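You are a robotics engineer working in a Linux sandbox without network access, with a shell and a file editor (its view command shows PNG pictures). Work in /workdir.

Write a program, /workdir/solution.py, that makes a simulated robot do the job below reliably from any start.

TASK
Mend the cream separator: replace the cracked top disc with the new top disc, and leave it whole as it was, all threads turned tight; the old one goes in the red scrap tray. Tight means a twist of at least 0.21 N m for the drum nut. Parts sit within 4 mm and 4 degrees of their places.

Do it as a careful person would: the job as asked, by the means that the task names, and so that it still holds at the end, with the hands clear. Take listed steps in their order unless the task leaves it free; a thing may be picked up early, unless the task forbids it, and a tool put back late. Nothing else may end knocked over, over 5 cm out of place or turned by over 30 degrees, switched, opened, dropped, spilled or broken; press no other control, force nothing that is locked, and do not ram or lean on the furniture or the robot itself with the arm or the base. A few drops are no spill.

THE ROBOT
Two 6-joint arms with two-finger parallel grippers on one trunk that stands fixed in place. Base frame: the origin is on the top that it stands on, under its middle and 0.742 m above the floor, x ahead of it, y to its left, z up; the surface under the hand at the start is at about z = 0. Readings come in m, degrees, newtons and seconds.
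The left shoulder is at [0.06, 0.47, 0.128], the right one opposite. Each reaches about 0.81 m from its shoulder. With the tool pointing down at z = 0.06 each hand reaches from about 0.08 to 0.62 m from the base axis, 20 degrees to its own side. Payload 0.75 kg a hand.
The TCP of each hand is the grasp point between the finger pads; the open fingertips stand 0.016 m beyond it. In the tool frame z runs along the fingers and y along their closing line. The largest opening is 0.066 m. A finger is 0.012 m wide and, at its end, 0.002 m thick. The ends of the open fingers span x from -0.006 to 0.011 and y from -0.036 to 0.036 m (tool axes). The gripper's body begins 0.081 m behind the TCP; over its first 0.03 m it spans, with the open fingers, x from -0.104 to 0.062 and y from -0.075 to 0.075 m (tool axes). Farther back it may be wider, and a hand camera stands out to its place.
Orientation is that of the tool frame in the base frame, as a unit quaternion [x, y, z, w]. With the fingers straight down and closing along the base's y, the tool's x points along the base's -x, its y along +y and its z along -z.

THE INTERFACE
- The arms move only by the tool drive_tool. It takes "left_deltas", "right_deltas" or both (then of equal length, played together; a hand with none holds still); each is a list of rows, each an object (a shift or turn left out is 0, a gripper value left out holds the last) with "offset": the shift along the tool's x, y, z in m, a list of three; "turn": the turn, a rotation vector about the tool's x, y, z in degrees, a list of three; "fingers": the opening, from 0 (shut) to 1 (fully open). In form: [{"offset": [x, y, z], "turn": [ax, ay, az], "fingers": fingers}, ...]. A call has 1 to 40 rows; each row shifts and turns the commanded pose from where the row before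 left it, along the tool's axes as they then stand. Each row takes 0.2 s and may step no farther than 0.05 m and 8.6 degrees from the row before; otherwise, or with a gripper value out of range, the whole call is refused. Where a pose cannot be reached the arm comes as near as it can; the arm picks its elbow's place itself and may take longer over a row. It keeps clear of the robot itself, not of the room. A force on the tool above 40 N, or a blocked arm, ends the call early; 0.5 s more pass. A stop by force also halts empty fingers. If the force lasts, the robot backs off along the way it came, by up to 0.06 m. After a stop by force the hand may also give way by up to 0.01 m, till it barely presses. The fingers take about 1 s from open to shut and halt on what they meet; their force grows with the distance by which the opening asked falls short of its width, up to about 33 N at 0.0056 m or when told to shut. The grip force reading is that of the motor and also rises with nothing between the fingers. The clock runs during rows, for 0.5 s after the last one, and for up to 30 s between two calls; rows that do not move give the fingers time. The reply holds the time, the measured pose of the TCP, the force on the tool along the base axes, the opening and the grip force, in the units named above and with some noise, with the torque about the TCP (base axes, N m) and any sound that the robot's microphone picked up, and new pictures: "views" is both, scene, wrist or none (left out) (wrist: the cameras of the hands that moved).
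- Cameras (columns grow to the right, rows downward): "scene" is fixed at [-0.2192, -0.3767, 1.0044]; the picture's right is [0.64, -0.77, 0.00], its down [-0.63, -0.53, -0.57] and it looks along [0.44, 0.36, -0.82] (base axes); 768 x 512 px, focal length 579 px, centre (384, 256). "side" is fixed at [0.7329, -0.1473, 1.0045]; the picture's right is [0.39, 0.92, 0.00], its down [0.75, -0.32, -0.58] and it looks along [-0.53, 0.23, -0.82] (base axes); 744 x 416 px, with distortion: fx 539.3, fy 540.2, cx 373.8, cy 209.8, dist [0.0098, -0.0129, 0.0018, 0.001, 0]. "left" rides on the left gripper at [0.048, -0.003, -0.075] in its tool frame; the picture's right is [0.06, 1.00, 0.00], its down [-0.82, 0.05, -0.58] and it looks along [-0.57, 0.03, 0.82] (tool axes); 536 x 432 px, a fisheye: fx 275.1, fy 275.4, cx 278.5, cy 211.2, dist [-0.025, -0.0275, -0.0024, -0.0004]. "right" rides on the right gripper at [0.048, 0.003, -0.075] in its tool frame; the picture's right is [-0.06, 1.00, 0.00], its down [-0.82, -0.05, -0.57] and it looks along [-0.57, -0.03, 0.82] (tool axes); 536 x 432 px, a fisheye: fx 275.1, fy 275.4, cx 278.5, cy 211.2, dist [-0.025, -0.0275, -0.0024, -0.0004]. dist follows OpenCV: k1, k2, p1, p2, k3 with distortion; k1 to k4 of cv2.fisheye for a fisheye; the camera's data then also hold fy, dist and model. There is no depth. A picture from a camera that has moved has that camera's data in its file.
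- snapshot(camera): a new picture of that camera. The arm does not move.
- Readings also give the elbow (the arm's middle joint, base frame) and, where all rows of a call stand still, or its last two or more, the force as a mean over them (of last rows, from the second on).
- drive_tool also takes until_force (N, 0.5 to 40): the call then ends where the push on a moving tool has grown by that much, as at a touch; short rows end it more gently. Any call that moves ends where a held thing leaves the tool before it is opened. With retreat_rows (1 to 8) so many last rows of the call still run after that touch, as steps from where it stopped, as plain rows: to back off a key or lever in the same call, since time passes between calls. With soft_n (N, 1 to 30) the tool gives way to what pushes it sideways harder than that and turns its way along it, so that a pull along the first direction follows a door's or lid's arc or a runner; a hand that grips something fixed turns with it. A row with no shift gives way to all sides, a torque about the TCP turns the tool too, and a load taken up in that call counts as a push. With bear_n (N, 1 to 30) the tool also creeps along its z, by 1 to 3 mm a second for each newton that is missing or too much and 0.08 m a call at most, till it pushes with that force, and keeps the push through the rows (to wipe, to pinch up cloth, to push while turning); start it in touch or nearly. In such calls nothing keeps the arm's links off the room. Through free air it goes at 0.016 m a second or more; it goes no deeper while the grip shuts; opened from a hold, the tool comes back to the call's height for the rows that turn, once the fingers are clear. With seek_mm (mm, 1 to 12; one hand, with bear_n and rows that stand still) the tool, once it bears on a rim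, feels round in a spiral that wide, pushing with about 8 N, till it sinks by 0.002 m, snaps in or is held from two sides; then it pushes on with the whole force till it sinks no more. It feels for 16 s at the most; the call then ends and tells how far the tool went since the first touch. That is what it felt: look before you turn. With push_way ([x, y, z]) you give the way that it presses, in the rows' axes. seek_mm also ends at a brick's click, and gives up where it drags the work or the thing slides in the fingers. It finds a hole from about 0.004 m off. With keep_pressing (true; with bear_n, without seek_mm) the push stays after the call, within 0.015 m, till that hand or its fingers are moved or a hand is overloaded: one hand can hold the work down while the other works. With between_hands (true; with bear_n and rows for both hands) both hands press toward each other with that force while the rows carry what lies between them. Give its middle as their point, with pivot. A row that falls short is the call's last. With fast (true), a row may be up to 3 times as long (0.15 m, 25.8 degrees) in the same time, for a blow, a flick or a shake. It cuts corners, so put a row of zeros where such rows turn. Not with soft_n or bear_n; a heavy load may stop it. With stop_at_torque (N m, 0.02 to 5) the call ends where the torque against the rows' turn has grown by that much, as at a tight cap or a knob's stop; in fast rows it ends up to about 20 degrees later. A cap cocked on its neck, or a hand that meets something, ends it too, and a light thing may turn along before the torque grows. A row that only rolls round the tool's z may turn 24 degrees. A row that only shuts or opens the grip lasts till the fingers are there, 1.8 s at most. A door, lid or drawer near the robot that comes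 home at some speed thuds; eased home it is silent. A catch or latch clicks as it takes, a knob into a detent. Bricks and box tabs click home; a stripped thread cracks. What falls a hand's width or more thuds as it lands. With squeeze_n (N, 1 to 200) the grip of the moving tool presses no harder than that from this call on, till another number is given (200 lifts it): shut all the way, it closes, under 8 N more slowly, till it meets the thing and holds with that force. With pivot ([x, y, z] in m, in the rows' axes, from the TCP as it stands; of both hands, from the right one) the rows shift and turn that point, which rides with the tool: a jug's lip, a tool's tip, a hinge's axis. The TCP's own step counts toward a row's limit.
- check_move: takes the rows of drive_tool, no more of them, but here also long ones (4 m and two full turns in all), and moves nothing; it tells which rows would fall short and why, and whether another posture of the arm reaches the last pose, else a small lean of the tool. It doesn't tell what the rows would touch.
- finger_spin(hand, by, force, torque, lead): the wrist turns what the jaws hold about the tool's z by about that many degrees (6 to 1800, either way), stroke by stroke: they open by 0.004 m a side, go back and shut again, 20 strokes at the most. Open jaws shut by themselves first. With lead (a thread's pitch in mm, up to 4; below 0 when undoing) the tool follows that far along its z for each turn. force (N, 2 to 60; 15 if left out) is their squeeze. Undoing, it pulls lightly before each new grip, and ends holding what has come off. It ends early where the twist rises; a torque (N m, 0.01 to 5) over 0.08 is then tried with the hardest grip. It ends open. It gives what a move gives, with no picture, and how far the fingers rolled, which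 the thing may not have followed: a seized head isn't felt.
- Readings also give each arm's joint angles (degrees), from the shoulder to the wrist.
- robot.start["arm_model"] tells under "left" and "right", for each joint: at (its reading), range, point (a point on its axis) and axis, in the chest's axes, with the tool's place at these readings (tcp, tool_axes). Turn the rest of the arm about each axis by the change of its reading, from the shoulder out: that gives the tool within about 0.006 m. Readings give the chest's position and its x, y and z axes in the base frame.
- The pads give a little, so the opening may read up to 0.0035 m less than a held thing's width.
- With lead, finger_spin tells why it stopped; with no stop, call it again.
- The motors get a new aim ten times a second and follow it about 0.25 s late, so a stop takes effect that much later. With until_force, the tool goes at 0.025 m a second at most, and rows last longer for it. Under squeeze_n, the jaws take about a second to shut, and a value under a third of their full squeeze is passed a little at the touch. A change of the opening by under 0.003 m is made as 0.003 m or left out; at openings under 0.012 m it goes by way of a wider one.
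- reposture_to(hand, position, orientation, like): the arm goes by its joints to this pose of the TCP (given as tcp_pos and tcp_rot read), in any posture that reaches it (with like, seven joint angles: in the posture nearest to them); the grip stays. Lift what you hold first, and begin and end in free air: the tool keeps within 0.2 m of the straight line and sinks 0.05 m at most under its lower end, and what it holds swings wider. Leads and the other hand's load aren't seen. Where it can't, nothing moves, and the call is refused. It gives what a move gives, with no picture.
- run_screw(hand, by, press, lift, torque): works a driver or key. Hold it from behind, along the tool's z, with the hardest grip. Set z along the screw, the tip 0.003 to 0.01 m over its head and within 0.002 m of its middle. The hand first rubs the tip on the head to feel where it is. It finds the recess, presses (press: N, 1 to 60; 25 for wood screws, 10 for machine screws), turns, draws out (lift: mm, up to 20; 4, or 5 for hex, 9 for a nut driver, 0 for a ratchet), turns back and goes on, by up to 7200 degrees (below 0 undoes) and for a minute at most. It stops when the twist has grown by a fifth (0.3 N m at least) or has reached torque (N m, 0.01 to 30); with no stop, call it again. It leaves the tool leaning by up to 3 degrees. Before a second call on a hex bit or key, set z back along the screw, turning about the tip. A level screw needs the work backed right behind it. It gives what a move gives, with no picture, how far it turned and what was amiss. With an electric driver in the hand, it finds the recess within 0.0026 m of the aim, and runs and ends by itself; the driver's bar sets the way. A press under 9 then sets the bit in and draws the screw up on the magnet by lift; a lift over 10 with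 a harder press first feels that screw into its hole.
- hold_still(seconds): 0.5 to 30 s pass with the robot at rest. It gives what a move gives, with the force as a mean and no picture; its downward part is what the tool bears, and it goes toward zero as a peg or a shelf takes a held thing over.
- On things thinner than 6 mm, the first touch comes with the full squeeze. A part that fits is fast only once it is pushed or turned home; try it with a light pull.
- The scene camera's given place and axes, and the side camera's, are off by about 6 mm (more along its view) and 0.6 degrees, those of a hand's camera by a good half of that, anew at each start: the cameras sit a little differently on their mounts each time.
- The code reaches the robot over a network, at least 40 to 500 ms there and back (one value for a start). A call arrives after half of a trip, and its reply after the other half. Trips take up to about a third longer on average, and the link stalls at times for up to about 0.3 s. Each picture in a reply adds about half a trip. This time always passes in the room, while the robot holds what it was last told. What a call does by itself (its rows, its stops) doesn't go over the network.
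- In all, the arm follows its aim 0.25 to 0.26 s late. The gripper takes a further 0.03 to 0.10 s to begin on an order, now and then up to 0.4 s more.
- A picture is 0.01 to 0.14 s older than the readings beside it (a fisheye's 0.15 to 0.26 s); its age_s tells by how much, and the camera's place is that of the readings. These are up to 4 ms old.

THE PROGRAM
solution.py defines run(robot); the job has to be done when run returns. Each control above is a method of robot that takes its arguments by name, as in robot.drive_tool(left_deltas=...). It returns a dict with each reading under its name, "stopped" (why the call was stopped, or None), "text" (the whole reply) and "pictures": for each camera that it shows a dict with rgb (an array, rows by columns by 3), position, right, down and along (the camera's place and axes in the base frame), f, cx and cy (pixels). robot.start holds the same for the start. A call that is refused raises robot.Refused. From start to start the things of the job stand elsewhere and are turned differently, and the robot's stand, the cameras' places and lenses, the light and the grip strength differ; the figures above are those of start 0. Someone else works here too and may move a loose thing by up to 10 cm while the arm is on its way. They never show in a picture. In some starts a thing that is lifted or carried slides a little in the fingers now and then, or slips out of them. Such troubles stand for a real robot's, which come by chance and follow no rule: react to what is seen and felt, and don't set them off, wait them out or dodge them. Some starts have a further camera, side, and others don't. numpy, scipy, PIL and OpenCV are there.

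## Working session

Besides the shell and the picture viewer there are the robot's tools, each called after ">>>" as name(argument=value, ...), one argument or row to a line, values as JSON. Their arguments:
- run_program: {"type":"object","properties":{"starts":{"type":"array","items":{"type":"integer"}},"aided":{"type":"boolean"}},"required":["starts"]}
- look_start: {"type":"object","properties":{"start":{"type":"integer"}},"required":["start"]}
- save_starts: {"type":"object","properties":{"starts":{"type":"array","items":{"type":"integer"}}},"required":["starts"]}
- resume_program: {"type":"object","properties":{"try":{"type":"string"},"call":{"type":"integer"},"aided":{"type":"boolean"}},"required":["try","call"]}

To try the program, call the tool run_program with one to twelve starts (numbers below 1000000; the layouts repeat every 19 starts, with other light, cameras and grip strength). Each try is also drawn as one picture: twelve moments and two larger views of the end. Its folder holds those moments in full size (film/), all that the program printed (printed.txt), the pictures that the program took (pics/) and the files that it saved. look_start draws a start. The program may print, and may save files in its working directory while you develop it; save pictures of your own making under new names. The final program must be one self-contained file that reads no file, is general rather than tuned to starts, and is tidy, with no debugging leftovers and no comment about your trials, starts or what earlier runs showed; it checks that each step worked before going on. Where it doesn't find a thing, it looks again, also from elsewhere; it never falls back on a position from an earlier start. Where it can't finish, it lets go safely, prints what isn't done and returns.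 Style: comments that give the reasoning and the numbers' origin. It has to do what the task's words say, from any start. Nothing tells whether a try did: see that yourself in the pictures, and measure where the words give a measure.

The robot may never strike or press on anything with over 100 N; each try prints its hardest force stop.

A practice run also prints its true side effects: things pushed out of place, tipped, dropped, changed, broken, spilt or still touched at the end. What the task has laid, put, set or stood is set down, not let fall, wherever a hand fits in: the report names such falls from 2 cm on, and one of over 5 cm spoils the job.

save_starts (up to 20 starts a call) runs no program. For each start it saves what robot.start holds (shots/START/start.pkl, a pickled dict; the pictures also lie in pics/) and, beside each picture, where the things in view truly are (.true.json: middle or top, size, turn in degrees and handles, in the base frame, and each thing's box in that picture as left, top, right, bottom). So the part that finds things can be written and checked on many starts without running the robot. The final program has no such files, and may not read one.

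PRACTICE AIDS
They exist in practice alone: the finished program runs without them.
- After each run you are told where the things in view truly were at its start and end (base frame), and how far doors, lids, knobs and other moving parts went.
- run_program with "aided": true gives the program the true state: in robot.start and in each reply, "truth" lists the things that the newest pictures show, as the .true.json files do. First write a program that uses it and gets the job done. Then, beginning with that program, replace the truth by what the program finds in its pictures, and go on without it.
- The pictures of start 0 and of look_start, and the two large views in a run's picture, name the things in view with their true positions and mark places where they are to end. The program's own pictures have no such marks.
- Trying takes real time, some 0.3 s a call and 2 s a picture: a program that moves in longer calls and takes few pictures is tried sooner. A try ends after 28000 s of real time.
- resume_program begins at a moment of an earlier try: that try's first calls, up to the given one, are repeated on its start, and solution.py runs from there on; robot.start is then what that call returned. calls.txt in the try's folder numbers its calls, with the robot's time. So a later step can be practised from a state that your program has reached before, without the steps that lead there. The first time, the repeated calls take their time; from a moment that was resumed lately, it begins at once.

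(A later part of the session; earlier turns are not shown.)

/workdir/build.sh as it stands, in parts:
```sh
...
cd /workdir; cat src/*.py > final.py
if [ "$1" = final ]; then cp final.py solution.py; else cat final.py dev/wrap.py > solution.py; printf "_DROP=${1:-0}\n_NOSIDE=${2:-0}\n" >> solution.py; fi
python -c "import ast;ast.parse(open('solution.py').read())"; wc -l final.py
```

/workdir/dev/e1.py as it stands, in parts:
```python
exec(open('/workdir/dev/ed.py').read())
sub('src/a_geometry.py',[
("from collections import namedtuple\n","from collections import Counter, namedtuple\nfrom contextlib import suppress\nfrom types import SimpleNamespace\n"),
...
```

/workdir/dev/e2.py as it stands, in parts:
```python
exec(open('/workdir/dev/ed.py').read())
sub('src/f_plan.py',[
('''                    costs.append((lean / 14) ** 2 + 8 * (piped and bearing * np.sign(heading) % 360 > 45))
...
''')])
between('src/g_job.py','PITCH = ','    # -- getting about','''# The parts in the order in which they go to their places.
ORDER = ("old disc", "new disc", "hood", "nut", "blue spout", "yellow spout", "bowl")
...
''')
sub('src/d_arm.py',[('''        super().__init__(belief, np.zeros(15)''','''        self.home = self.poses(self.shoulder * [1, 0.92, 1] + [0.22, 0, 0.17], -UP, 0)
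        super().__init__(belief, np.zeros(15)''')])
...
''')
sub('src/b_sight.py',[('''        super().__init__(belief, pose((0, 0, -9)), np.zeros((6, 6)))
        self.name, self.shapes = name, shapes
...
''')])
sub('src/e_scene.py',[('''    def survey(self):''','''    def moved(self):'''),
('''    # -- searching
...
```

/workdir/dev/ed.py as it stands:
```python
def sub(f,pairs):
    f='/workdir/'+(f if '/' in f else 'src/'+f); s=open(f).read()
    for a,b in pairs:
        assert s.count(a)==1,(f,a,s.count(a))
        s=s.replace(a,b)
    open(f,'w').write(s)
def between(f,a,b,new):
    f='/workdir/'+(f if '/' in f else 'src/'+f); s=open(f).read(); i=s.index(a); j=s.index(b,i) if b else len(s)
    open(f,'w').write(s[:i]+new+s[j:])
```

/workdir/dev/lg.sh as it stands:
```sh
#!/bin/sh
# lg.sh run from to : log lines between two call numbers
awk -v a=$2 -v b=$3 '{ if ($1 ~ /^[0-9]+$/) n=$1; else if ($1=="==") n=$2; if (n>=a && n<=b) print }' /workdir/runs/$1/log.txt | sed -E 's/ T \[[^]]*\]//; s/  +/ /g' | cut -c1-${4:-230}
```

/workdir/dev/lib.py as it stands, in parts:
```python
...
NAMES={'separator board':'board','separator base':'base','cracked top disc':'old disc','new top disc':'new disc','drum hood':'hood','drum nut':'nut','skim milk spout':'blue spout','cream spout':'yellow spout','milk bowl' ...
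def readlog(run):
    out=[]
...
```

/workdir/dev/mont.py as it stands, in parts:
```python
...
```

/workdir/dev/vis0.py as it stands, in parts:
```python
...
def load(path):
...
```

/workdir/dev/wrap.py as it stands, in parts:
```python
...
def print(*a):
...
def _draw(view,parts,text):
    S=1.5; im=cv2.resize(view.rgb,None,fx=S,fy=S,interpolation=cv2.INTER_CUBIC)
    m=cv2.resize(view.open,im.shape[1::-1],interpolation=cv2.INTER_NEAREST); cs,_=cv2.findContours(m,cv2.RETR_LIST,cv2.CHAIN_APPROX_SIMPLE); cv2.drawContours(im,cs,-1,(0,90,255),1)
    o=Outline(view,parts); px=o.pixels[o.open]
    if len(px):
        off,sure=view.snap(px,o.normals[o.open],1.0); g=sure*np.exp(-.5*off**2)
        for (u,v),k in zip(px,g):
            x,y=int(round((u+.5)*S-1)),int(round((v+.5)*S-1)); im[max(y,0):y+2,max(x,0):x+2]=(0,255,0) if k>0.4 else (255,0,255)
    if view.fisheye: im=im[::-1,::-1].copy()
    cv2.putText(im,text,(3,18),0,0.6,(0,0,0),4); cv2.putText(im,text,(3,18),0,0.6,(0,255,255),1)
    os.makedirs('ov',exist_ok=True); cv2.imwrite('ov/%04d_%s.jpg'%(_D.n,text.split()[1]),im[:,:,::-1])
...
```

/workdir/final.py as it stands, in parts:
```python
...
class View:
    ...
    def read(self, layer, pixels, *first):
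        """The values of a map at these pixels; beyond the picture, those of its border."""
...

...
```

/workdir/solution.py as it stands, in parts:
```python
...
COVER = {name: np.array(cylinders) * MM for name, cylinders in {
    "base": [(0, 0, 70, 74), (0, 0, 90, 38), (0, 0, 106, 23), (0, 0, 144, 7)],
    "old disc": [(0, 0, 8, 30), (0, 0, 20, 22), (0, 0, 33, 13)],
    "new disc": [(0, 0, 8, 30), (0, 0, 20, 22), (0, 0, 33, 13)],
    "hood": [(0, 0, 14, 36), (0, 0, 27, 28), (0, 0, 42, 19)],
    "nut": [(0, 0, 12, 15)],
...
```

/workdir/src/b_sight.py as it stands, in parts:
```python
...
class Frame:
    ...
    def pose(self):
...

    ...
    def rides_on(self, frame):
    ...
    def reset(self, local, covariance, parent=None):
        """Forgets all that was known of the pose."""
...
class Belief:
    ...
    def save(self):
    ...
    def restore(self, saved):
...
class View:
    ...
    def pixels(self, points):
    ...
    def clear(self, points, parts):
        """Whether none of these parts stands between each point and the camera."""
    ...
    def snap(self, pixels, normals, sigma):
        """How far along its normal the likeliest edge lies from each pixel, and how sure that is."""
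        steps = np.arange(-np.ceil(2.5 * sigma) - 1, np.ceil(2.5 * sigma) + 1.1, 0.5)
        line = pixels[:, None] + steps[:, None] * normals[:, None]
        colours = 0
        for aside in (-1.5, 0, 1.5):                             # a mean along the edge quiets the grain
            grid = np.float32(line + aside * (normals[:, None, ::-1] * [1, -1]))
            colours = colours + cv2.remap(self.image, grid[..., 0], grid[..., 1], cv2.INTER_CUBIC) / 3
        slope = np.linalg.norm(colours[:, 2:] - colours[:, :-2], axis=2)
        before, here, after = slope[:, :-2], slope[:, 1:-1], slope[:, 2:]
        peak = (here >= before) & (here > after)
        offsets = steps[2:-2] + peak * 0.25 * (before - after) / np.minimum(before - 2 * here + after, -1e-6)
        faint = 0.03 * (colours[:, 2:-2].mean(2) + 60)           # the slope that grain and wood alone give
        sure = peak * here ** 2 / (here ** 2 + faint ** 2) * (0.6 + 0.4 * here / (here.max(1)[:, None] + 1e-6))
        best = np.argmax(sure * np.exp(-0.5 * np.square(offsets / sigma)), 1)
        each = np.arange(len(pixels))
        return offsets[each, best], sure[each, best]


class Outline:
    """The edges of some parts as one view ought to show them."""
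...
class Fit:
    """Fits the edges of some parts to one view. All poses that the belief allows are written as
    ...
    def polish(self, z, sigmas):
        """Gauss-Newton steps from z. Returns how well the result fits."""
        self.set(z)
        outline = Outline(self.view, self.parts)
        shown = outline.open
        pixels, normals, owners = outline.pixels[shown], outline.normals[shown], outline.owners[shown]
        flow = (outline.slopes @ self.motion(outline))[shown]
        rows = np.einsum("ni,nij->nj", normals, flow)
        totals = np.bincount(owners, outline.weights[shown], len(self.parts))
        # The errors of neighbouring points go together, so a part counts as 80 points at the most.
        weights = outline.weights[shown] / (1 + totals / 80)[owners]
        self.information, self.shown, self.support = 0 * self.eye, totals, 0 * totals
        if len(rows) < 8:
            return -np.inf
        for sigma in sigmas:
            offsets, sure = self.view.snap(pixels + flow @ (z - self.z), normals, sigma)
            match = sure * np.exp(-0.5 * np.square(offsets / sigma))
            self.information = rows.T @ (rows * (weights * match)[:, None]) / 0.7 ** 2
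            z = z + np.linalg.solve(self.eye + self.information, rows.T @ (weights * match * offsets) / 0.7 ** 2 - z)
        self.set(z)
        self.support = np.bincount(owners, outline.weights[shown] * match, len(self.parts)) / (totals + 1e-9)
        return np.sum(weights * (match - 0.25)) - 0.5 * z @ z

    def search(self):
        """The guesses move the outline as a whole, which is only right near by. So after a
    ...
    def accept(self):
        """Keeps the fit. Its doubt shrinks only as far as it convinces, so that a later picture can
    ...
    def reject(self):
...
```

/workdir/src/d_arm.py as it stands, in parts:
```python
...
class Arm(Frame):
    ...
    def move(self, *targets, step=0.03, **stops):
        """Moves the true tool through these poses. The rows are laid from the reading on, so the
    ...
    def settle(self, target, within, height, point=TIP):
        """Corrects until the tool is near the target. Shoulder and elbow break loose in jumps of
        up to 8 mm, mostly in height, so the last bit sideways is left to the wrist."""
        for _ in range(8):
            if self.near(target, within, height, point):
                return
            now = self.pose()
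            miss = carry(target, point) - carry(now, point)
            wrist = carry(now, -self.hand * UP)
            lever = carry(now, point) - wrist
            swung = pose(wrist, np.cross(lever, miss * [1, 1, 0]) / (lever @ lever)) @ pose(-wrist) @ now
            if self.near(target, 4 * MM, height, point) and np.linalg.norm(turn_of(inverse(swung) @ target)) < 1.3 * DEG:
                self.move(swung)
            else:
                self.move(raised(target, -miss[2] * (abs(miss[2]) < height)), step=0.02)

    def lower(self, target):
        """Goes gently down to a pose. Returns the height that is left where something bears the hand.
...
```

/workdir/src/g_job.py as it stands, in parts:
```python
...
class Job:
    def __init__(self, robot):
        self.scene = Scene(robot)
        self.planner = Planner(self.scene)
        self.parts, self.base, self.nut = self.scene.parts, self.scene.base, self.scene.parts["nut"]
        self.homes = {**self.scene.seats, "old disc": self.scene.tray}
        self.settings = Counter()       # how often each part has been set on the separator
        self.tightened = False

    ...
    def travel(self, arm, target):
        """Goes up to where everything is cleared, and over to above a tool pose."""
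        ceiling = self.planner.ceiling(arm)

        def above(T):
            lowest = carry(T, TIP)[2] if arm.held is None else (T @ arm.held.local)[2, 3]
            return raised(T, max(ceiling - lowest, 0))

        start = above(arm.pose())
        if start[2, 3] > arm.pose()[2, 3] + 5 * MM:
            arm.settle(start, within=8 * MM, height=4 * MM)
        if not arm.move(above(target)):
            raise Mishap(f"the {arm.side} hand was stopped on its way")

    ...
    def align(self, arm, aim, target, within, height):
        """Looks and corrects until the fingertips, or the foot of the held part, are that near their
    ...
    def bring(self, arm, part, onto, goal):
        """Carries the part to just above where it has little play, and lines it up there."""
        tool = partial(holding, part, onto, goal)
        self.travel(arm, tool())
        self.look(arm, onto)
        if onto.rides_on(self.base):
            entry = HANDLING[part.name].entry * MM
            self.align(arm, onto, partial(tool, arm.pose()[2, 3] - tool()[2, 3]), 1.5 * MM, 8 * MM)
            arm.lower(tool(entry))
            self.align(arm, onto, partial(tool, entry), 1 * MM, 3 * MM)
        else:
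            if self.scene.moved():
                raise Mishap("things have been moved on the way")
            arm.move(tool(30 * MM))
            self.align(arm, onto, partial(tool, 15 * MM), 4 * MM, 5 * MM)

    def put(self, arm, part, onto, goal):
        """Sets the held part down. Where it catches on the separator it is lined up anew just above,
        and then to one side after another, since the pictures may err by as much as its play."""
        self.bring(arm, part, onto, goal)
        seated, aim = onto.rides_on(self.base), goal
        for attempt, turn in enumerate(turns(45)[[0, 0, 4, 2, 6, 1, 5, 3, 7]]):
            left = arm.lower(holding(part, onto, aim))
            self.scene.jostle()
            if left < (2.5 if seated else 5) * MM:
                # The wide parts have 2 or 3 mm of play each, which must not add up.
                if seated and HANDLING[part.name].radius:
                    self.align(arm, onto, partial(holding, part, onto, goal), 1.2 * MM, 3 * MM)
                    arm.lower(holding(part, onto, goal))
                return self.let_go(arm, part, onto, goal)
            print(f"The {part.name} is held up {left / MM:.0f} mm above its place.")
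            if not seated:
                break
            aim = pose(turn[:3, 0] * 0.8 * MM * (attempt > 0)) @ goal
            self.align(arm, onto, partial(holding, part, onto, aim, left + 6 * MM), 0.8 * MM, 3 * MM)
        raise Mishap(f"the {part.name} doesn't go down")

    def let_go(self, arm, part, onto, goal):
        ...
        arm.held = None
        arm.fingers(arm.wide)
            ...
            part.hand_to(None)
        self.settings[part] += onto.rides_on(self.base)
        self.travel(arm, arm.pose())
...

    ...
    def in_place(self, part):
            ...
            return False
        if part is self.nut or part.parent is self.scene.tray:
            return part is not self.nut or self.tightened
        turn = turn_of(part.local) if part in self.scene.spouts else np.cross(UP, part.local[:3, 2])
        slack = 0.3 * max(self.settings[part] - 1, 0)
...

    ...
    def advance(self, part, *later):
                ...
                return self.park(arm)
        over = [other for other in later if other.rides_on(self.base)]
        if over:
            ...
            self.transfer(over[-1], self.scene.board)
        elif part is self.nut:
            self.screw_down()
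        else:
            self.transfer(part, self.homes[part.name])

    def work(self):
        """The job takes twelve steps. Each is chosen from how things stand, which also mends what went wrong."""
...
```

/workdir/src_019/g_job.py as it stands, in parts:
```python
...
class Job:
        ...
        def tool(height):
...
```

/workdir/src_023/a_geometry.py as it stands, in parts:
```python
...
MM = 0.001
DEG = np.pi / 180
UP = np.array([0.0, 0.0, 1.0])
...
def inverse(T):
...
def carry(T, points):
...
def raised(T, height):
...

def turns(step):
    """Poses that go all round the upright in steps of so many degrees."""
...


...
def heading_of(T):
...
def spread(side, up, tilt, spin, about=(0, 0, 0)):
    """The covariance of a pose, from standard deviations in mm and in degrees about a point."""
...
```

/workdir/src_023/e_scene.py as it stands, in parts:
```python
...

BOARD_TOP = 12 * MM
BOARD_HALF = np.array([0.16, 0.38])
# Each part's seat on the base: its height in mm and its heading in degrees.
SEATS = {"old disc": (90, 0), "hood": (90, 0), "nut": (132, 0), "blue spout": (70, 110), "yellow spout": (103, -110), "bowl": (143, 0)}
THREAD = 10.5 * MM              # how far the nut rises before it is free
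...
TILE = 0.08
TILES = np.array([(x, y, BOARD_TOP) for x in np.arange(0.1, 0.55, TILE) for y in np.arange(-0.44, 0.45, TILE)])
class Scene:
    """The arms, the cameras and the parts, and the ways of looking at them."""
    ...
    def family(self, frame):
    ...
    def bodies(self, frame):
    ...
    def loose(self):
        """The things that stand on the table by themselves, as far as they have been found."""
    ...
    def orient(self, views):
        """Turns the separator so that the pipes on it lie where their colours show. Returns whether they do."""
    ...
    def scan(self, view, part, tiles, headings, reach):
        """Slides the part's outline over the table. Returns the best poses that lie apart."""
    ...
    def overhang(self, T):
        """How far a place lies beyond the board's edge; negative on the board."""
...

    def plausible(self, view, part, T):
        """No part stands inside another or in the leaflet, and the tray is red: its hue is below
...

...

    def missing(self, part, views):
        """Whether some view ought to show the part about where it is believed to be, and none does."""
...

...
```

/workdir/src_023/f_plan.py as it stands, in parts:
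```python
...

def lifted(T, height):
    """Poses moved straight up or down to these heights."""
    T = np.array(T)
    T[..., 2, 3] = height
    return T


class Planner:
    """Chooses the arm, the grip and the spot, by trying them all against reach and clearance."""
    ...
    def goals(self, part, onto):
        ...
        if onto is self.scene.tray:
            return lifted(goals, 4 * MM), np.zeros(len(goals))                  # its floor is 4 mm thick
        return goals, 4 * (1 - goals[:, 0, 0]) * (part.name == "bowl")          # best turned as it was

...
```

```bash
cd /workdir; dev/lg.sh 024_start76767 255 285 330 | grep -v "PIPE\|== .*go_home" | sed -E 's/F \[[^]]*\]//' | head -50; python dev/mont.py runs/024_start76767/pics/$(ls runs/024_start76767/pics | grep -E "^0?26[6-9].*png|^0?27[0-3].*png" | head -1) -c 2 >/dev/null; ls runs/024_start76767/pics | sed -n '1,4p'; ls runs/024_start76767/ov | awk '$1>"0260" && $1<"0300"' | tr '\n' ' '
```

```text
 255 398s r 2 d [ 0.2 -1.4 -0. ] [ 0.4 0.1 -0. ] -> [351.1 48.4 148.1]  op 46.5 0.0 j -1.1 
 see hand True 50/0.69/n425/z1.9 base [352.2 43.3 12.1] tilt 0.3 yaw 0.0 [err [-3. -2. 0.] tilt 0 yaw -90.0] 
 old disc [352. 42.9 102.4] tilt 0.5 yaw 0.0 [err [-3. -2. -0.] tilt 0 yaw -90.0]
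 miss [ 0. -0. -1.8] 0.1 deg True
 == 256 shut right old disc
 257 400s r 2 d [0 0 0] [0 0 0] 0.0 -> [351.4 48.1 147.6]  op 23.8 33.8 j -1.1 
 == 257 take_up right old disc
 == 257 lift right old disc 
 258 401s r 3 d [-4.9 0.1 -8.7] [-0. -0. -0.] -> [350.9 47.7 152. ]  op 23.8 33.1 j -1.1 
 see hand True 31/0.80/n198/z0.8 old disc [351.9 42.2 107.5] tilt 1.3 yaw 0.1 [err [-3. -2. 1.] tilt 0 yaw -90.0] 
 see hand True 26/0.70/n210/z1.1 base [352.2 43.6 12.1] tilt 0.3 yaw 0.1 [err [-3. -2. 0.] tilt 0 yaw -90.0] 
 held rel aim [ 0.1 -1. 95.4] [ 0.8 -0.8 0.1]
 260 404s r 6 d [-19. 0.8 -31.6] [-0.2 0.9 0.1] -> [351.4 48.1 190.6]  op 23.4 33.7 j -0.9 
 see hand True 28/0.74/n221/z1.1 old disc [352.8 42.3 145.6] tilt 0.7 yaw -0.3 [err [-3. -2. 0.] tilt 1 yaw -92.0] 
 see hand True 26/0.79/n121/z0.6 base [352.5 43.5 12.1] tilt 0.2 yaw 0.1 [err [-3. -2. 0.] tilt 0 yaw -90.0] 
 held rel aim [ 0.6 -0.9 133.7] [ 0.4 -0.1 -0.4]
 == 261 travel right 
 262 406s r 3 d [-14.5 0.4 -26.7] [-0.1 -0. -0.1] -> [350.6 47.1 223.2]  op 23.4 33.0 j -0.7 
 263 407s r 2 d [-0.7 0.7 3. ] [-0.2 0.7 -0.7] -> [351. 49.1 220.8]  op 23.4 33.1 j -1.8 
 == 263 put right old disc tray 
 == 263 bring right old disc tray 
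 == 263 travel right 
>>> DROP old disc 11 of 12
 264 410s r 12 d [ 270.3 -52.3 -144.3] [ 0.7 -0.2 0.1] -> [ 268.3 -246.7 220.5]  op 33.6 0.1 j -25.1 ['heard: thud']
 265 412s r 2 d [0 0 0] [0 0 0] 0 -> [ 267.8 -247.2 220. ]  op 0.0 26.2 j -25.1 
>>> Looking again, since the old disc has slipped out of the fingers.
 == 265 take_stock
 == 265 retrieve right
 266 414s r 2 d [0 0 0] [0 0 0] 0.6969696969696969 -> [ 267.5 -247.5 219.8]  op 45.8 0.1 j -25.1 
 == 266 travel right 
 267 415s r 3 d [-13.3 0.3 -24.4] [-0.1 -0. -0.1] -> [ 265.1 -249. 242.8]  op 45.8 0.1 j -23.9 
 268 416s r 2 d [-4.4 -1.1 -3.1] [ 0.2 -0.7 -0.2] -> [ 266.8 -247.8 246.9]  op 45.8 0.1 j -24.3 
 269 417s r 2 d [-0.8 -0.2 -0.3] [ 0. -0.1 0.1] -> [ 267.8 -247.3 249.8]  op 45.8 0.0 j -24.3 
 FIND False 4/0.37/n51/z0.2 7/0.45/n63/z0.3 -0/0.24/n69/z0.3 2/0.37/n58/z1.9 5/0.45/n35/z0.4 4/0.52/n33/z2.0 7/0.58/n44/z2.0 9/0.58/n47/z1.6 6/0.47/n45/z1.0 -2/0.20/n45/z0.9 -3/0.16/n45/z1.2 4/0.40/n40/z0.4 old disc [ 266.1 -252.7 173.9] tilt 0.2 yaw 0.6 [err [ -1. 0. 157.] tilt 0 yaw -99.0]
 == 271 travel right 
 272 422s r 10 d [ 79.3 -138.7 -90.6] [11.2 23.7 50.4] -> [ 282. -428.2 299.1]  op 45.8 0.1 j -2.4 
 missing False 27/0.83/n116/z0.3 base [352.5 43.5 12.1] tilt 0.2 yaw 0.1
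 missing False 18/0.78/n58/z0.5 tray [ 264.8 -255.6 12. ] tilt 0.0 yaw 90.5 [err [-5. -6. -0.] tilt 0 yaw -90.0]
 missing False 16/0.80/n47/z0.1 new disc [225.4 46.2 11.9] tilt 0.0 yaw 0.1 [err [-4. -2. -1.] tilt 0 yaw 121.0]
 missing False 19/0.86/n49/z0.2 hood [459.9 143.3 12.7] tilt 0.2 yaw 59.9 [err [-3. -3. 1.] tilt 0 yaw -33.0]
 missing False 11/0.91/n20/z0.2 nut [394. 184.8 12.7] tilt 0.3 yaw -59.8 [err [-3. -2. 1.] tilt 0 yaw 74.0]
 missing False 31/0.83/n154/z0.2 blue spout [259.9 234.3 12.2] tilt 0.2 yaw 120.2 [err [-4. -2. 0.] tilt 0 yaw 120.0]
 missing False 25/0.83/n98/z0.3 yellow spout [ 426.3 -246.2 11.3] tilt 0.4 yaw -119.4 [err [-4. -2. -1.] tilt 0 yaw -119.0]
 missing False 29/0.84/n131/z0.2 bowl [415. 339.5 13.4] tilt 0.5 yaw 60.1 [err [-3. -2. 1.] tilt 0 yaw -30.0]
 == 273 search old disc
 FIND False 8/0.51/n47/z0.5 -2/0.17/n45/z0.4 5/0.44/n45/z0.9 4/0.40/n46/z0.5 5/0.48/n36/z1.5 old disc [ 0. 0. -9000.] tilt 0.0 yaw 0.0 [err [ -267. 253. -9016.] tilt 0 yaw -99.0]
 275 426s l 3 d [-56.6 4.9 2.6] [-1.3 1.5 -1.6] -> [337.8 438.5 295.6]  op 56.0 0.0 j 2.2 
 FIND True -0/0.25/n45/z0.7 3/0.49/n14/z0.6 3/0.37/n39/z0.6 9/0.62/n34/z0.2 1/0.75/n40/z5.0 16/0.80/n45/z0.3 1/0.43/n27/z2.2 6/0.55/n42/z2.0 9/0.56/n47/z0.7 -2/0.22/n47/z1.5 5/0.41/n46/z0.5 -4/0.13/n47/z0.7 3/0.37/n45/z0.6 old disc [225.2 46.9 12. ] tilt 0.0 yaw 0.0 [err [-42. 300. -4.] tilt 0 yaw -99.0]
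 278 430s l 3 d [51.8 -5.7 -2.4] [-0.2 -0.4 1.7] -> [290.2 439.2 298.3]  op 56.0 0.0 j 2.6 
 STOCK ['old disc'] 
000_left.json
000_left.png
000_right.json
000_right.png
0261_right.jpg 0273_scene.jpg 0281_right.jpg 0283_right.jpg 0285_right.jpg 0288_right.jpg 0293_right.jpg 0296_right.jpg 
```

```bash
cd /workdir; dev/lg.sh 024_start43434 358 402 300 | grep -v "PIPE\|== .*go_home\|missing\|travel" | sed -E 's/F \[[^]]*\]//; s/\[err [^]]*\]/&/' | cut -c1-200 | head -64
```

```text
 358 600s r 2 d [0.5 0.7 3.5] [-0.2 -0.4 -0.1] -> [302.5 -1.9 181. ]  op 27.7 32.8 j -150.1 
 359 602s r 2 d [ 0.9 0.9 -0. ] [-0.3 0.3 -0. ] -> [303.1 -2.3 181.5]  op 27.7 33.4 j -150.2 
 see hand True 4/0.39/n93/z1.8 25/0.86/n88/z1.2 nut [297. -5. 162.4] tilt 4.5 yaw 123.3 [err [-5. 2. -1.] tilt 4 yaw -108.0] 
 see hand True 52/0.78/n277/z1.7 base [299.8 -3.3 12.5] tilt 0.1 yaw 0.3 [err [-5. 2. 0.] tilt 0 yaw -90.0] 
 held rel aim [-2.9 -2.3 18. ] [ -2.2 -5.2 122.9]
 miss [ 2.9 2.3 -2.2] 4.7 deg False
 361 604s r 2 d [ 5.4 -0.5 0.4] [-0.5 -4.6 0.2] -> [308.3 -0.2 190. ]  op 27.7 32.5 j -150.2 
 362 605s r 2 d [ 0. -1.6 11.4] [-0. -1.1 0. ] -> [309.6 2. 173.9]  op 25.0 33.1 j -150.2 
 363 606s r 2 d [-3.4 -0.6 -4.4] [-0.4 0.1 -0.2] -> [309.4 1.8 174.1]  op 25.0 33.0 j -150.0 
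 364 607s r 2 d [-3.1 -0.6 -4.3] [ 0.1 0. -0.3] -> [309.6 0.4 175.2]  op 25.0 32.9 j -149.9 
 365 608s r 2 d [-2.4 -1.8 -3.2] [ 0.3 0.2 -0.5] -> [299.1 0.3 179.8]  op 0.0 25.2 j -150.1 stopped in row 2 (right hand): the held thing left the tool; the commanded pose is now the measured one ['he
>>> Looking again, since the nut has slipped out of the fingers.
 == 365 take_stock
 == 365 retrieve right
 366 611s r 2 d [0 0 0] [0 0 0] 0.6969696969696969 -> [299.2 -0.1 181.8]  op 46.2 0.0 j -150.1 
 367 612s r 3 d [ -2.5 0.2 -27.1] [-0. 0. -0.1] -> [298.9 -1.1 197.8]  op 46.2 0.0 j -149.8 ['right hand out of reach, approached as far as the arm can: row 2 (row 2: the arm is stretched; short by 0.
 368 613s r 2 d [ -0.2 -0.6 -11.2] [-0.2 -0.1 0.1] -> [298.7 -1.4 198.1]  op 46.2 0.0 j -149.8 ['right hand out of reach, approached as far as the arm can: row 1 (row 1: the arm is stretched; short by
 369 614s r 2 d [ 0.2 -0.7 -11. ] [-0.1 -0. 0.1] -> [298.7 -1.5 198.1]  op 46.2 0.2 j -149.8 ['right hand out of reach, approached as far as the arm can: row 1 (row 1: the arm is stretched; short by 0
 370 615s r 2 d [ 0.2 -0.8 -11. ] [-0.1 -0. 0.1] -> [298.3 -2. 198.4]  op 46.2 0.0 j -149.8 ['right hand out of reach, approached as far as the arm can: row 1 (row 1: the arm is stretched; short by 0.
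 371 616s r 2 d [ 0.8 -0.9 -10.7] [-0. 0. 0.] -> [298.1 -2.3 197. ]  op 46.2 0.0 j -149.8 ['right hand out of reach, approached as far as the arm can: row 1 (row 1: the arm is stretched; short by 0.01
 372 617s r 2 d [ 1. -1.1 -12.2] [-0. 0.4 0.2] -> [297.8 -2.8 197. ]  op 46.2 0.1 j -149.8 ['right hand out of reach, approached as far as the arm can: row 1 (row 1: the arm is stretched; short by 0.0
 373 618s r 2 d [ 1.5 -1.3 -12.2] [0.1 0.4 0. ] -> [297.8 -2.8 199.4]  op 46.2 0.1 j -149.8 ['right hand out of reach, approached as far as the arm can: row 1 (row 1: the arm is stretched; short by 0.
 374 619s r 2 d [ 1.8 -1.3 -9.8] [0.1 0.2 0. ] -> [297.8 -2.9 199.5]  op 46.2 0.0 j -149.8 ['right hand out of reach, approached as far as the arm can: row 1 (row 1: the arm is stretched; short by 0.0
 375 620s r 2 d [ 1.8 -1.4 -9.7] [0.1 0.2 0. ] -> [297.7 -3. 199.6]  op 46.2 0.2 j -149.8 ['right hand out of reach, approached as far as the arm can: row 1 (row 1: the arm is stretched; short by 0.01
 FIND True 17/0.90/n38/z0.5 10/0.76/n24/z0.1 3/0.40/n37/z1.0 -2/0.20/n27/z1.1 1/0.30/n42/z0.3 -2/0.18/n31/z0.4 3/0.86/n116/z7.3 -inf/0.00/n0/z0.0 27/0.87/n116/z2.0 -inf/0.00/n0/z0.0 10/0.77/n24/z0.1 1
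 378 624s r 2 d [-0.6 0.1 -6.5] [-0. 0. -0.] -> [297.5 -3.2 200.4]  op 46.2 0.0 j -149.8 ['right hand out of reach, approached as far as the arm can: row 1 (row 1: the arm is stretched; short by 0.005
 379 625s r 2 d [-0.4 -0.2 -5.5] [ 0. 0.2 -0. ] -> [297.7 -4. 202. ]  op 46.2 0.0 j -149.8 
 380 633s r 38 d [196.3 143.3 -82.7] [ 3.7 -0.6 204.3] -> [ 280.5 -437.8 298.8]  op 46.2 0.2 j -2.3 
 STOCK ['nut'] new disc [-0.8 -0.3 -0.1] [ 0. -0. -44.9] | hood [-0.5 -0. -0.2] [ 0. -0.2 15.2] | nut [ 8.7 7.1 14.4] [ 0.1 0.7 123.6]
 == 381 advance nut blue spout yellow spout bowl
 == 381 screw_down
 == 381 set_on_thread
 == 381 fetch nut 
 == 381 pick left nut 
 == 381 reach left nut 
 382 636s l 2 d [0 0 0] [0 0 0] 0.6969696969696969 -> [283.9 429.1 300.6]  op 46.0 0.0 j 0.2 
 383 640s l 16 d [-265.9 -313.6 119.3] [ 1.4 2.6 46.9] -> [311. -0.1 203.9]  op 46.0 0.1 j 7.3 
 see hand True 55/0.66/n380/z3.4 base [300.3 -2.7 12.4] tilt 0.1 yaw 0.3 [err [-4. 1. 0.] tilt 0 yaw -90.0] 
 nut [306.5 5.4 157.5] tilt 0.9 yaw 117.5 [err [114. 76. 145.] tilt 180 yaw 18.0]
 == 384 align left nut 
 385 642s l 2 d [ 3.8 -1.8 4.6] [1.2 0.1 6.5] -> [307.1 -0.6 187. ]  op 46.0 0.1 j 0.8 
 386 644s l 2 d [ 1.5 0.2 -12. ] [ 0.1 -1.8 0. ] -> [305.5 1.6 199.6]  op 46.0 0.0 j 0.8 
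 see hand True 56/0.64/n378/z1.8 56/0.64/n378/z1.5 56/0.64/n379/z1.3 base [300.1 -2.7 12.4] tilt 0.1 yaw 0.3 [err [-4. 1. 0.] tilt 0 yaw -90.0] 
 nut [306.5 6.1 157.6] tilt 0.9 yaw 116.8 [err [114. 77. 146.] tilt 180 yaw 18.0]
 miss [ 2. 0.8 -0.2] 0.7 deg True
 388 648s l 7 d [ 0.1 2.4 11.1] [0.1 0.1 0.5] {'until_force': 10} -> [307.1 0.2 188.4]  op 46.0 0.0 j 0.0 
 389 650s l 6 d [1.5 0.8 8.4] [-0.1 0.2 -0. ] {'until_force': 10} -> [306.5 1.8 180.6]  op 46.0 0.0 j -0.2 
 lower left 0.6
 == 389 align left nut 
 see hand True 55/0.62/n397/z1.3 55/0.62/n397/z1.3 55/0.62/n397/z1.2 base [300.1 -2.7 12.4] tilt 0.1 yaw 0.3 [err [-4. 1. 0.] tilt 0 yaw -90.0] 
 nut [306.7 5.8 157.4] tilt 1.1 yaw 118.3 [err [114. 77. 145.] tilt 180 yaw 18.0]
 miss [ 0.5 -0.2 -1.4] 1.7 deg False
 391 653s l 2 d [-0.5 0.5 -0. ] [ 0.2 0.2 -1.6] -> [306.7 2.7 181.5]  op 46.0 0.0 j 0.9 
 392 654s l 2 d [-1.3 -0.3 2.6] [ 0.2 -0. -0.4] -> [307. 1.7 184. ]  op 46.0 0.1 j 1.2 
 393 655s l 2 d [-0.2 0.1 5.1] [-0.3 0.4 -0.1] -> [307.9 1.6 182.4]  op 46.0 0.1 j 1.4 
 394 656s l 2 d [ 0.3 -0.7 3.5] [-0.2 0.5 0.3] -> [307.6 2. 180.6]  op 46.0 0.1 j 1.4 
 see hand True 56/0.62/n398/z1.0 56/0.62/n399/z1.0 56/0.62/n399/z1.0 base [300. -2.6 12.4] tilt 0.1 yaw 0.3 [err [-4. 2. 0.] tilt 0 yaw -90.0] 
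 nut [306.8 5.9 157.3] tilt 1.1 yaw 119.0 [err [114. 77. 145.] tilt 180 yaw 18.0]
 miss [-0.4 -0.4 -1.3] 0.5 deg True
 == 395 shut left nut
 396 659s l 2 d [0 0 0] [0 0 0] 0.0 -> [307.5 2.9 181.1]  op 0.0 26.1 j 1.4 
>>> Looking again, since the grip on the nut reads 0.0 mm.
 == 396 take_stock
 397 661s l 2 d [0 0 0] [0 0 0] 0.6969696969696969 -> [307.6 2.8 181.1]  op 46.4 0.2 j 1.4 
```

```bash
cd /workdir; ls runs/024_start54545/film | head -3; ls runs/024_start54545/ov | tr '\n' ' '; python dev/mont.py runs/024_start54545/ov/00[45]*_scene.jpg $(ls runs/024_start54545/ov/006*_left.jpg | head -1) $(ls runs/024_start98989/ov/084*_s*.jpg | tail -2) -c 2 -s 0.7
```

```text
00_0s.png
01_15s.png
02_33s.png
0011_scene.jpg 0016_right.jpg 0019_right.jpg 0022_right.jpg 0026_right.jpg 0028_right.jpg 0031_right.jpg 0033_right.jpg 0038_right.jpg 0039_scene.jpg 0048_scene.jpg 0068_right.jpg 0070_scene.jpg 0073_right.jpg 0075_right.jpg 0078_right.jpg 0081_scene.jpg 0084_right.jpg 0087_scene.jpg 0090_right.jpg 0092_scene.jpg 0095_right.jpg 0097_right.jpg ls: cannot access 'runs/024_start54545/ov/006*_left.jpg': No such file or directory
ls: cannot access 'runs/024_start98989/ov/084*_s*.jpg': No such file or directory
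```

View /workdir/v/a.png

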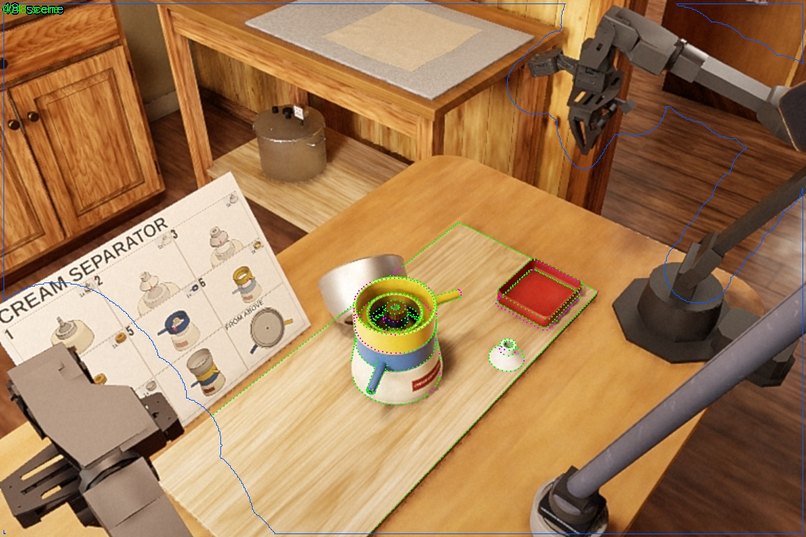

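```bash
cd /workdir; export OMP_NUM_THREADS=1 OPENBLAS_NUM_THREADS=1; cat > /tmp/d.py <<'E'
exec(open('/workdir/dev/lib.py').read())
import re
for run in sorted(glob.glob('/workdir/runs/024_*')):
    txt=open(run+'/log.txt').read(); L=None
    for m in re.finditer(r'\[(\d+)\] DROP (.*) \d+ of',open(run+'/printed.txt').read()):
        n,name=int(m[1]),m[2]; L=L or readlog(run)
        k,a,rep=L[n+1]; side='left' if 'left_deltas' in a else 'right'; rows=a[side+'_deltas']
        nxt=[int(x) for x in re.findall(r'== (\d+) take_up \w+ '+name,txt) if int(x)>n]
        tr=[t for k,a,r in L[n+2:n+30] for t in r.get('truth',[]) if NAMES.get(t['name'])==name and 'centre' in t]
        print(run[-9:].split('t')[-1],n,name,'tcp',np.round(rep[side+'_tcp_pos'],2),'dz %.0f'%((rep[side+'_tcp_pos'][2]-[r for k,a,r in L[:n+1] if k=='drive'][-1][side+'_tcp_pos'][2])*1000),'lands',tr[2]['centre'] if len(tr)>2 else '',tr[2]['tilt'] if len(tr)>2 else '','repick after %.0f s'%(L[nxt[0]][2]['clock']-rep['clock']) if nxt else 'never')
    if '43434' in run: print([ (t['centre'],t['tilt']) for k,a,r in L[400:560] for t in r.get('truth',[]) if t['name']=='drum nut'][::25])
E
python /tmp/d.py
```

```text
18 57 yellow spout tcp [ 0.31 -0.1   0.21] dz 36 lands [0.347, -0.079, 0.139] 0 repick after 33 s
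18 272 old disc tcp [ 0.36 -0.06  0.18] dz 38 lands [0.355, -0.056, 0.119] 0 repick after 29 s
32323 64 yellow spout tcp [ 0.38 -0.35  0.18] dz -43 lands [0.373, -0.326, 0.036] 0 repick after 720 s
32323 229 hood tcp [ 0.39 -0.13  0.13] dz -87 lands [0.393, -0.131, 0.033] 0 repick after 133 s
4120 90 blue spout tcp [0.35 0.15 0.21] dz -8 lands [0.346, 0.07, 0.102] 0 repick after 30 s
4120 226 hood tcp [0.36 0.05 0.22] dz 54 lands [0.355, 0.045, 0.123] 0 repick after 29 s
4120 647 bowl tcp [0.37 0.3  0.25] dz 149 lands [0.395, 0.397, 0.05] 0 repick after 29 s
43434 100 blue spout tcp [0.21 0.26 0.12] dz -102 lands [0.2, 0.231, 0.032] 0 repick after 766 s
43434 188 nut tcp [ 0.3  -0.05  0.19] dz -10 lands [0.292, -0.168, 0.018] 0 repick after 254 s
[([0.193, -0.071, 0.018], 180), ([0.304, -0.004, 0.161], 180), ([0.304, -0.004, 0.156], 180), ([0.304, -0.004, 0.152], 180), ([0.304, -0.004, 0.15], 180), ([0.304, -0.004, 0.15], 180), ([0.304, -0.004, 0.15], 180)]
54545 35 bowl tcp [ 0.32 -0.13  0.25] dz -4 lands [0.386, -0.123, 0.193] 18 never
6001 91 blue spout tcp [0.28 0.28 0.22] dz -3 lands [0.276, 0.215, 0.032] 0 repick after 752 s
6001 275 new disc tcp [0.35 0.05 0.22] dz -2 lands [0.355, 0.045, 0.119] 0 never
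654321 507 blue spout tcp [0.4  0.17 0.23] dz 5 lands [0.374, 0.17, 0.032] 0 repick after 38 s
654321 634 bowl tcp [ 0.39 -0.3   0.26] dz 14 lands [0.435, -0.356, 0.05] 0 repick after 27 s
76767 263 old disc tcp [ 0.27 -0.25  0.22] dz -0 lands [0.267, -0.253, 0.033] 0 repick after 41 s
7777 234 hood tcp [0.24 0.05 0.18] dz -55 lands [0.245, 0.047, 0.033] 0 repick after 205 s
7777 259 old disc tcp [ 0.35 -0.05  0.19] dz 41 lands [0.354, -0.056, 0.119] 0 repick after 31 s
7777 326 new disc tcp [ 0.21 -0.15  0.21] dz 145 lands [0.207, -0.148, 0.029] 0 repick after 28 s
8123 362 nut tcp [ 0.44 -0.2   0.14] dz 97 lands [0.436, -0.205, 0.018] 0 repick after 35 s
9042 68 yellow spout tcp [ 0.43 -0.3   0.1 ] dz -122 lands [0.416, -0.268, 0.036] 0 repick after 913 s
9042 93 blue spout tcp [0.3  0.23 0.22] dz -2 lands [0.297, 0.201, 0.032] 0 repick after 782 s
9042 217 hood tcp [0.35 0.03 0.22] dz -2 lands [0.356, 0.045, 0.123] 0 repick after 35 s
98989 209 nut tcp [ 0.25 -0.2   0.09] dz -96 lands [0.245, -0.197, 0.018] 0 repick after 223 s
98989 380 nut tcp [ 0.31 -0.12  0.2 ] dz 7 lands [0.3, -0.128, 0.018] 0 repick after 28 s
98989 658 bowl tcp [ 0.31 -0.12  0.26] dz -1 lands [0.388, -0.153, 0.085] 83 never
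```

```bash
cd /workdir; export OMP_NUM_THREADS=1 OPENBLAS_NUM_THREADS=1; python - <<'E'
exec(open('/workdir/dev/ed.py').read())
sub('d_arm.py',[
("""        \"\"\"Corrects until the tool is near the target. Shoulder and elbow break loose in jumps of
        up to 8 mm, mostly in height, so the last bit sideways is left to the wrist.\"\"\"""",
"""        \"\"\"Corrects until the tool is near the target. Shoulder and elbow break loose in jumps of
        up to 8 mm, mostly in height, so they go down gently and leave the last bit sideways to the wrist.\"\"\""""),
("""                self.move(swung)
            else:
""","""                self.move(swung)
            elif miss[2] < -height:
                self.move(raised(target, height / 2), step=2 * MM, until_force=10)
            else:
"""),
])
sub('g_job.py',[
("arm.settle(start, within=8 * MM, height=4 * MM)","arm.settle(raised(start, 4 * MM), within=8 * MM, height=8 * MM)"),
("""            arm.lower(tool(entry))
            self.align(arm, onto, partial(tool, entry), 1 * MM, 3 * MM)
""","""            arm.lower(tool(entry + 2 * MM))
            self.align(arm, onto, partial(tool, entry + 3 * MM), 1 * MM, 5 * MM)
"""),
("self.align(arm, onto, partial(holding, part, onto, aim, left + 6 * MM), 0.8 * MM, 3 * MM)","self.align(arm, onto, partial(holding, part, onto, aim, left + 8 * MM), 0.8 * MM, 5 * MM)"),
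("self.settings[part] += onto.rides_on(self.base)","self.settings[part] += onto is self.homes[part.name]"),
("# how often each part has been set on the separator","# how often each part has been set down where it is to end"),
("""        if part is self.nut or part.parent is self.scene.tray:
            return part is not self.nut or self.tightened
""","""        if part is self.nut:
            return self.tightened
        if part.parent is self.scene.tray:
            return self.settings[part] > 0
"""),
("over = [other for other in later if other.rides_on(self.base)]","over = [other for other in later if other.parent is not None]"),
])
between('e_scene.py','    def plausible(self','    def missing(self','''    def footing(self, part, T):
        """For a part that stands about there: its pose, the doubt of that, and the frame that both are given in."""
        if self.tray.found() and COVER[part.name][0, 3] < 40 * MM and np.linalg.norm(T[:2, 3] - self.tray.pose()[:2, 3]) < 45 * MM:
            return lifted(inverse(self.tray.pose()) @ T, TRAY_FLOOR), spread(15, 0.3, 0.1, 6), self.tray
        if part is self.base or self.overhang(T) < -10 * MM:
            return T, spread(15, 0.3, 0.1, 6), None
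        return raised(T, -BOARD_TOP / 2), spread(15, 5, 9, 6), None      # on the table, or aslant over the board's edge

    def plausible(self, view, part):
        """No part stands inside another or in the leaflet, and the tray is red: its hue is below
        20 degrees, that of the wood above."""
        T = part.pose()
        if part is self.base:
            return True
        if carry(inverse(self.board.pose()), T[:3, 3])[0] > BOARD_HALF[0] or any(
                np.linalg.norm(T[:2, 3] - other.pose()[:2, 3]) < 0.8 * (COVER[part.name][0, 3] + COVER[other.name][0, 3])
                for other in self.loose() if not part.rides_on(other)):
            return False
        inside = view.pixels(carry(T, [(x, y, 0.02) for x in (-0.04, 0, 0.04) for y in (-0.035, 0, 0.035)]))
        hue, saturation, _ = view.read(cv2.cvtColor(view.rgb, cv2.COLOR_RGB2HSV).transpose(2, 0, 1), inside, slice(None))
        return part is not self.tray or np.mean(((hue <= 10) | (hue > 170)) & (saturation > 90)) > 0.6

    def opaque(self, view, part):
        """Round things are easily seen in each other's edges. But a part that is truly there hides those behind it."""
        others = [other.body for loose in self.loose() for other in self.family(loose) if not other.rides_on(part)]
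        if not others:
            return True
        here, part.local = part.local, pose(-9 * UP)
        outline, part.local = Outline(view, others), here
        behind = outline.open & ~view.clear(outline.points, [part])
        if behind.sum() < 15:
            return True
        return np.average(view.snap(outline.pixels[behind], outline.normals[behind], 1.2)[2], weights=outline.weights[behind]) < 0.55

    def candidates(self, view, part, within):
        """The likeliest poses of a part by one view, each with its doubt and the frame that it is given in."""
        last, seat, found = part.pose(), self.seats.get(part.name), []
        tiles = TILES[np.linalg.norm(TILES[:, :2] - last[:2, 3], axis=1) < within + 0.7 * TILE]
        headings = range(0, 180, 15) if part is self.tray else [heading_of(last) / DEG]
        for T in self.scan(view, part, tiles, headings, TILE / 2):
            part.reset(*self.footing(part, T))
            if len(found) < 5 and self.plausible(view, part):
                found.append(self.footing(part, T))
        if part is self.tray:                   # it is nearly square, so it may fit crosswise too
            found = [(self.scan(view, part, [T[:3, 3]], range(0, 180, 5), 5 * MM)[0], *rest) for T, *rest in found]
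            found += [(T @ turns(90)[1], *rest) for T, *rest in found]
        # A lost part may have fallen on the separator, true or askew. Only a hand's camera tells that for sure.
        if seat and view.fisheye and within == np.inf:
            T = pose(THREAD * UP * (part.name == "nut"), heading_of(inverse(seat.pose()) @ last) * UP)
            found += [(T, spread(1.5, 1, 0.5, 6), seat), (raised(T, 8 * MM), spread(6, 6, 8, 6), seat)]
        return found

    def find(self, part, views, within=np.inf):
        """Searches each view for the part, up to that far from where it was, and takes the
        pose that all the views together bear out best."""
        saved, best = self.belief.save(), (0, None)
        for view in views:
            for candidate in self.candidates(view, part, within):
                self.belief.restore(saved)
                part.reset(*candidate)
                score = self.witness(part, [view] + [other for other in views if other is not view])
                if score > best[0] and self.plausible(view, part) and self.opaque(view, part):
                    best = score, self.belief.save()
            self.belief.restore(saved)
        self.belief.restore(best[1] or saved)
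        return best[1] is not None

    def witness(self, part, views):
        """Fits a part that was just found in the first view to all views, and adds up how well that goes.
        True places show 72 % of their edges or more, the best of false ones about 64 %."""
        score = 0
        for view in views:
            fit = Fit(view, self.bodies(part)).search()
            if fit.shown.sum() > 12 and fit.match() > (0.66 if view is views[0] else 0.5):
                fit.accept()
                score += fit.score
            else:
                fit.reject()
                if view is views[0]:
                    return 0
        return score if part is not self.base or self.orient(views) else 0

''')
sub('e_scene.py',[("BOARD_TOP = 12 * MM\n","BOARD_TOP = 12 * MM\nTRAY_FLOOR = 4 * MM\n")])
sub('f_plan.py',[('''def lifted(T, height):
    """Poses moved straight up or down to these heights."""
    T = np.array(T)
    T[..., 2, 3] = height
    return T


''',''),("return lifted(goals, 4 * MM), np.zeros(len(goals))                  # its floor is 4 mm thick","return lifted(goals, TRAY_FLOOR), np.zeros(len(goals))")])
sub('a_geometry.py',[("def turns(step):",'''def lifted(T, height):
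    """Poses moved straight up or down to these heights."""
    T = np.array(T)
    T[..., 2, 3] = height
    return T


def turns(step):''')])
sub('b_sight.py',[
('''"""How far along its normal the likeliest edge lies from each pixel, and how sure that is."""''','''"""For each pixel: how far along its normal the likeliest edge lies, and how well that matches, from 0 to 1."""'''),
("""        best = np.argmax(sure * np.exp(-0.5 * np.square(offsets / sigma)), 1)
        each = np.arange(len(pixels))
        return offsets[each, best], sure[each, best]""","""        match = sure * np.exp(-0.5 * np.square(offsets / sigma))
        return offsets[np.arange(len(pixels)), match.argmax(1)], match.max(1)"""),
("""            offsets, sure = self.view.snap(pixels + flow @ (z - self.z), normals, sigma)
            match = sure * np.exp(-0.5 * np.square(offsets / sigma))
""","""            offsets, match = self.view.snap(pixels + flow @ (z - self.z), normals, sigma)
""")])
sub('e_scene.py',[("1.2)[2], weights","1.2)[1], weights")])
for f in('dev/wrap.py','dev/lib.py'): sub(f,[("off,sure=view.snap(px,o.normals[o.open],1.0); g=sure*np.exp(-.5*off**2)","off,g=view.snap(px,o.normals[o.open],1.0)")])
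E
cat > dev/lost.py <<'E'
"""lost.py run... : stores the state at every find of a lost part (replays the run's own program)"""
import sys,pickle,os,numpy as np
run=os.path.abspath(sys.argv[1])
exec(compile(open(run+'/solution.py').read().split('# =================================================================== development wrapper')[0],'solution.py','exec'))
L=[]
with open(run+'/log.pkl','rb') as f:
    while True:
        try: L.append(pickle.load(f))
        except EOFError: break
import re
drops={int(x) for x in re.findall(r'\[(\d+)\] DROP',open(run+'/printed.txt').read())}
last=max([int(x) for x in re.findall(r'\[(\d+)\] Looking again, since the [\w ]* has slipped',open(run+'/printed.txt').read())]+[0])+20
class Done(BaseException): pass
class R:
    start=L[0][2]; n=0; Refused=KeyError
    def nxt(s,kind):
        s.n+=1+(s.n in drops)
        if s.n>=min(len(L),last) or L[s.n][0]!=kind: raise Done
        return L[s.n][2]
    def snapshot(s,camera): return s.nxt('snapshot')
    def drive_tool(s,**k): return s.nxt('drive')
    def __reduce__(s): return (int,())
r=R(); out=[]; orig=Scene.find
def find(self,part,views,within=np.inf):
    if r.n>20 and len(views) and views[0].fisheye:
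        truth=[t for k,a,rep in L[r.n-2:r.n+40] for t in rep.get('truth',[]) if 'centre' in t]
        out.append((os.path.basename(run),r.n,part.name,truth,pickle.dumps((self,views,part))))
    return orig(self,part,views,within)
Scene.find=find; print_=print; print=lambda *a:None
try: Job(r).work()
except Done: pass
print_(os.path.basename(run),r.n,last,[o[1:3] for o in out]); pickle.dump(out,open('/workdir/cases/lost_%s.pkl'%os.path.basename(run),'wb'))
E
rm cases/023*; (ls -d runs/024_*; echo runs/023_start21212; echo runs/023_start10101; echo runs/023_start87878) | timeout 570 xargs -P 2 -n 1 python dev/lost.py
```

```text
Traceback (most recent call last):
  File "/workdir/dev/lost.py", line 6, in <module>
    with open(run+'/log.pkl','rb') as f:
              ~~~^~~~~~~~~~~
TypeError: unsupported operand type(s) for +: 'function' and 'str'
Traceback (most recent call last):
  File "/workdir/dev/lost.py", line 6, in <module>
    with open(run+'/log.pkl','rb') as f:
              ~~~^~~~~~~~~~~
TypeError: unsupported operand type(s) for +: 'function' and 'str'
Traceback (most recent call last):
  File "/workdir/dev/lost.py", line 6, in <module>
    with open(run+'/log.pkl','rb') as f:
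              ~~~^~~~~~~~~~~
TypeError: unsupported operand type(s) for +: 'function' and 'str'
Traceback (most recent call last):
  File "/workdir/dev/lost.py", line 6, in <module>
    with open(run+'/log.pkl','rb') as f:
              ~~~^~~~~~~~~~~
TypeError: unsupported operand type(s) for +: 'function' and 'str'
Traceback (most recent call last):
  File "/workdir/dev/lost.py", line 6, in <module>
    with open(run+'/log.pkl','rb') as f:
              ~~~^~~~~~~~~~~
TypeError: unsupported operand type(s) for +: 'function' and 'str'
Traceback (most recent call last):
  File "/workdir/dev/lost.py", line 6, in <module>
    with open(run+'/log.pkl','rb') as f:
              ~~~^~~~~~~~~~~
TypeError: unsupported operand type(s) for +: 'function' and 'str'
Traceback (most recent call last):
  File "/workdir/dev/lost.py", line 6, in <module>
    with open(run+'/log.pkl','rb') as f:
              ~~~^~~~~~~~~~~
TypeError: unsupported operand type(s) for +: 'function' and 'str'
Traceback (most recent call last):
  File "/workdir/dev/lost.py", line 6, in <module>
    with open(run+'/log.pkl','rb') as f:
              ~~~^~~~~~~~~~~
TypeError: unsupported operand type(s) for +: 'function' and 'str'
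Traceback (most recent call last):
  File "/workdir/dev/lost.py", line 6, in <module>
    with open(run+'/log.pkl','rb') as f:
              ~~~^~~~~~~~~~~
TypeError: unsupported operand type(s) for +: 'function' and 'str'
Traceback (most recent call last):
  File "/workdir/dev/lost.py", line 6, in <module>
    with open(run+'/log.pkl','rb') as f:
              ~~~^~~~~~~~~~~
TypeError: unsupported operand type(s) for +: 'function' and 'str'
Traceback (most recent call last):
  File "/workdir/dev/lost.py", line 6, in <module>
    with open(run+'/log.pkl','rb') as f:
              ~~~^~~~~~~~~~~
TypeError: unsupported operand type(s) for +: 'function' and 'str'
Traceback (most recent call last):
  File "/workdir/dev/lost.py", line 6, in <module>
    with open(run+'/log.pkl','rb') as f:
              ~~~^~~~~~~~~~~
TypeError: unsupported operand type(s) for +: 'function' and 'str'
Traceback (most recent call last):
  File "/workdir/dev/lost.py", line 6, in <module>
    with open(run+'/log.pkl','rb') as f:
              ~~~^~~~~~~~~~~
TypeError: unsupported operand type(s) for +: 'function' and 'str'
Traceback (most recent call last):
  File "/workdir/dev/lost.py", line 6, in <module>
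    with open(run+'/log.pkl','rb') as f:
              ~~~^~~~~~~~~~~
TypeError: unsupported operand type(s) for +: 'function' and 'str'
Traceback (most recent call last):
  File "/workdir/dev/lost.py", line 6, in <module>
    with open(run+'/log.pkl','rb') as f:
              ~~~^~~~~~~~~~~
TypeError: unsupported operand type(s) for +: 'function' and 'str'
```

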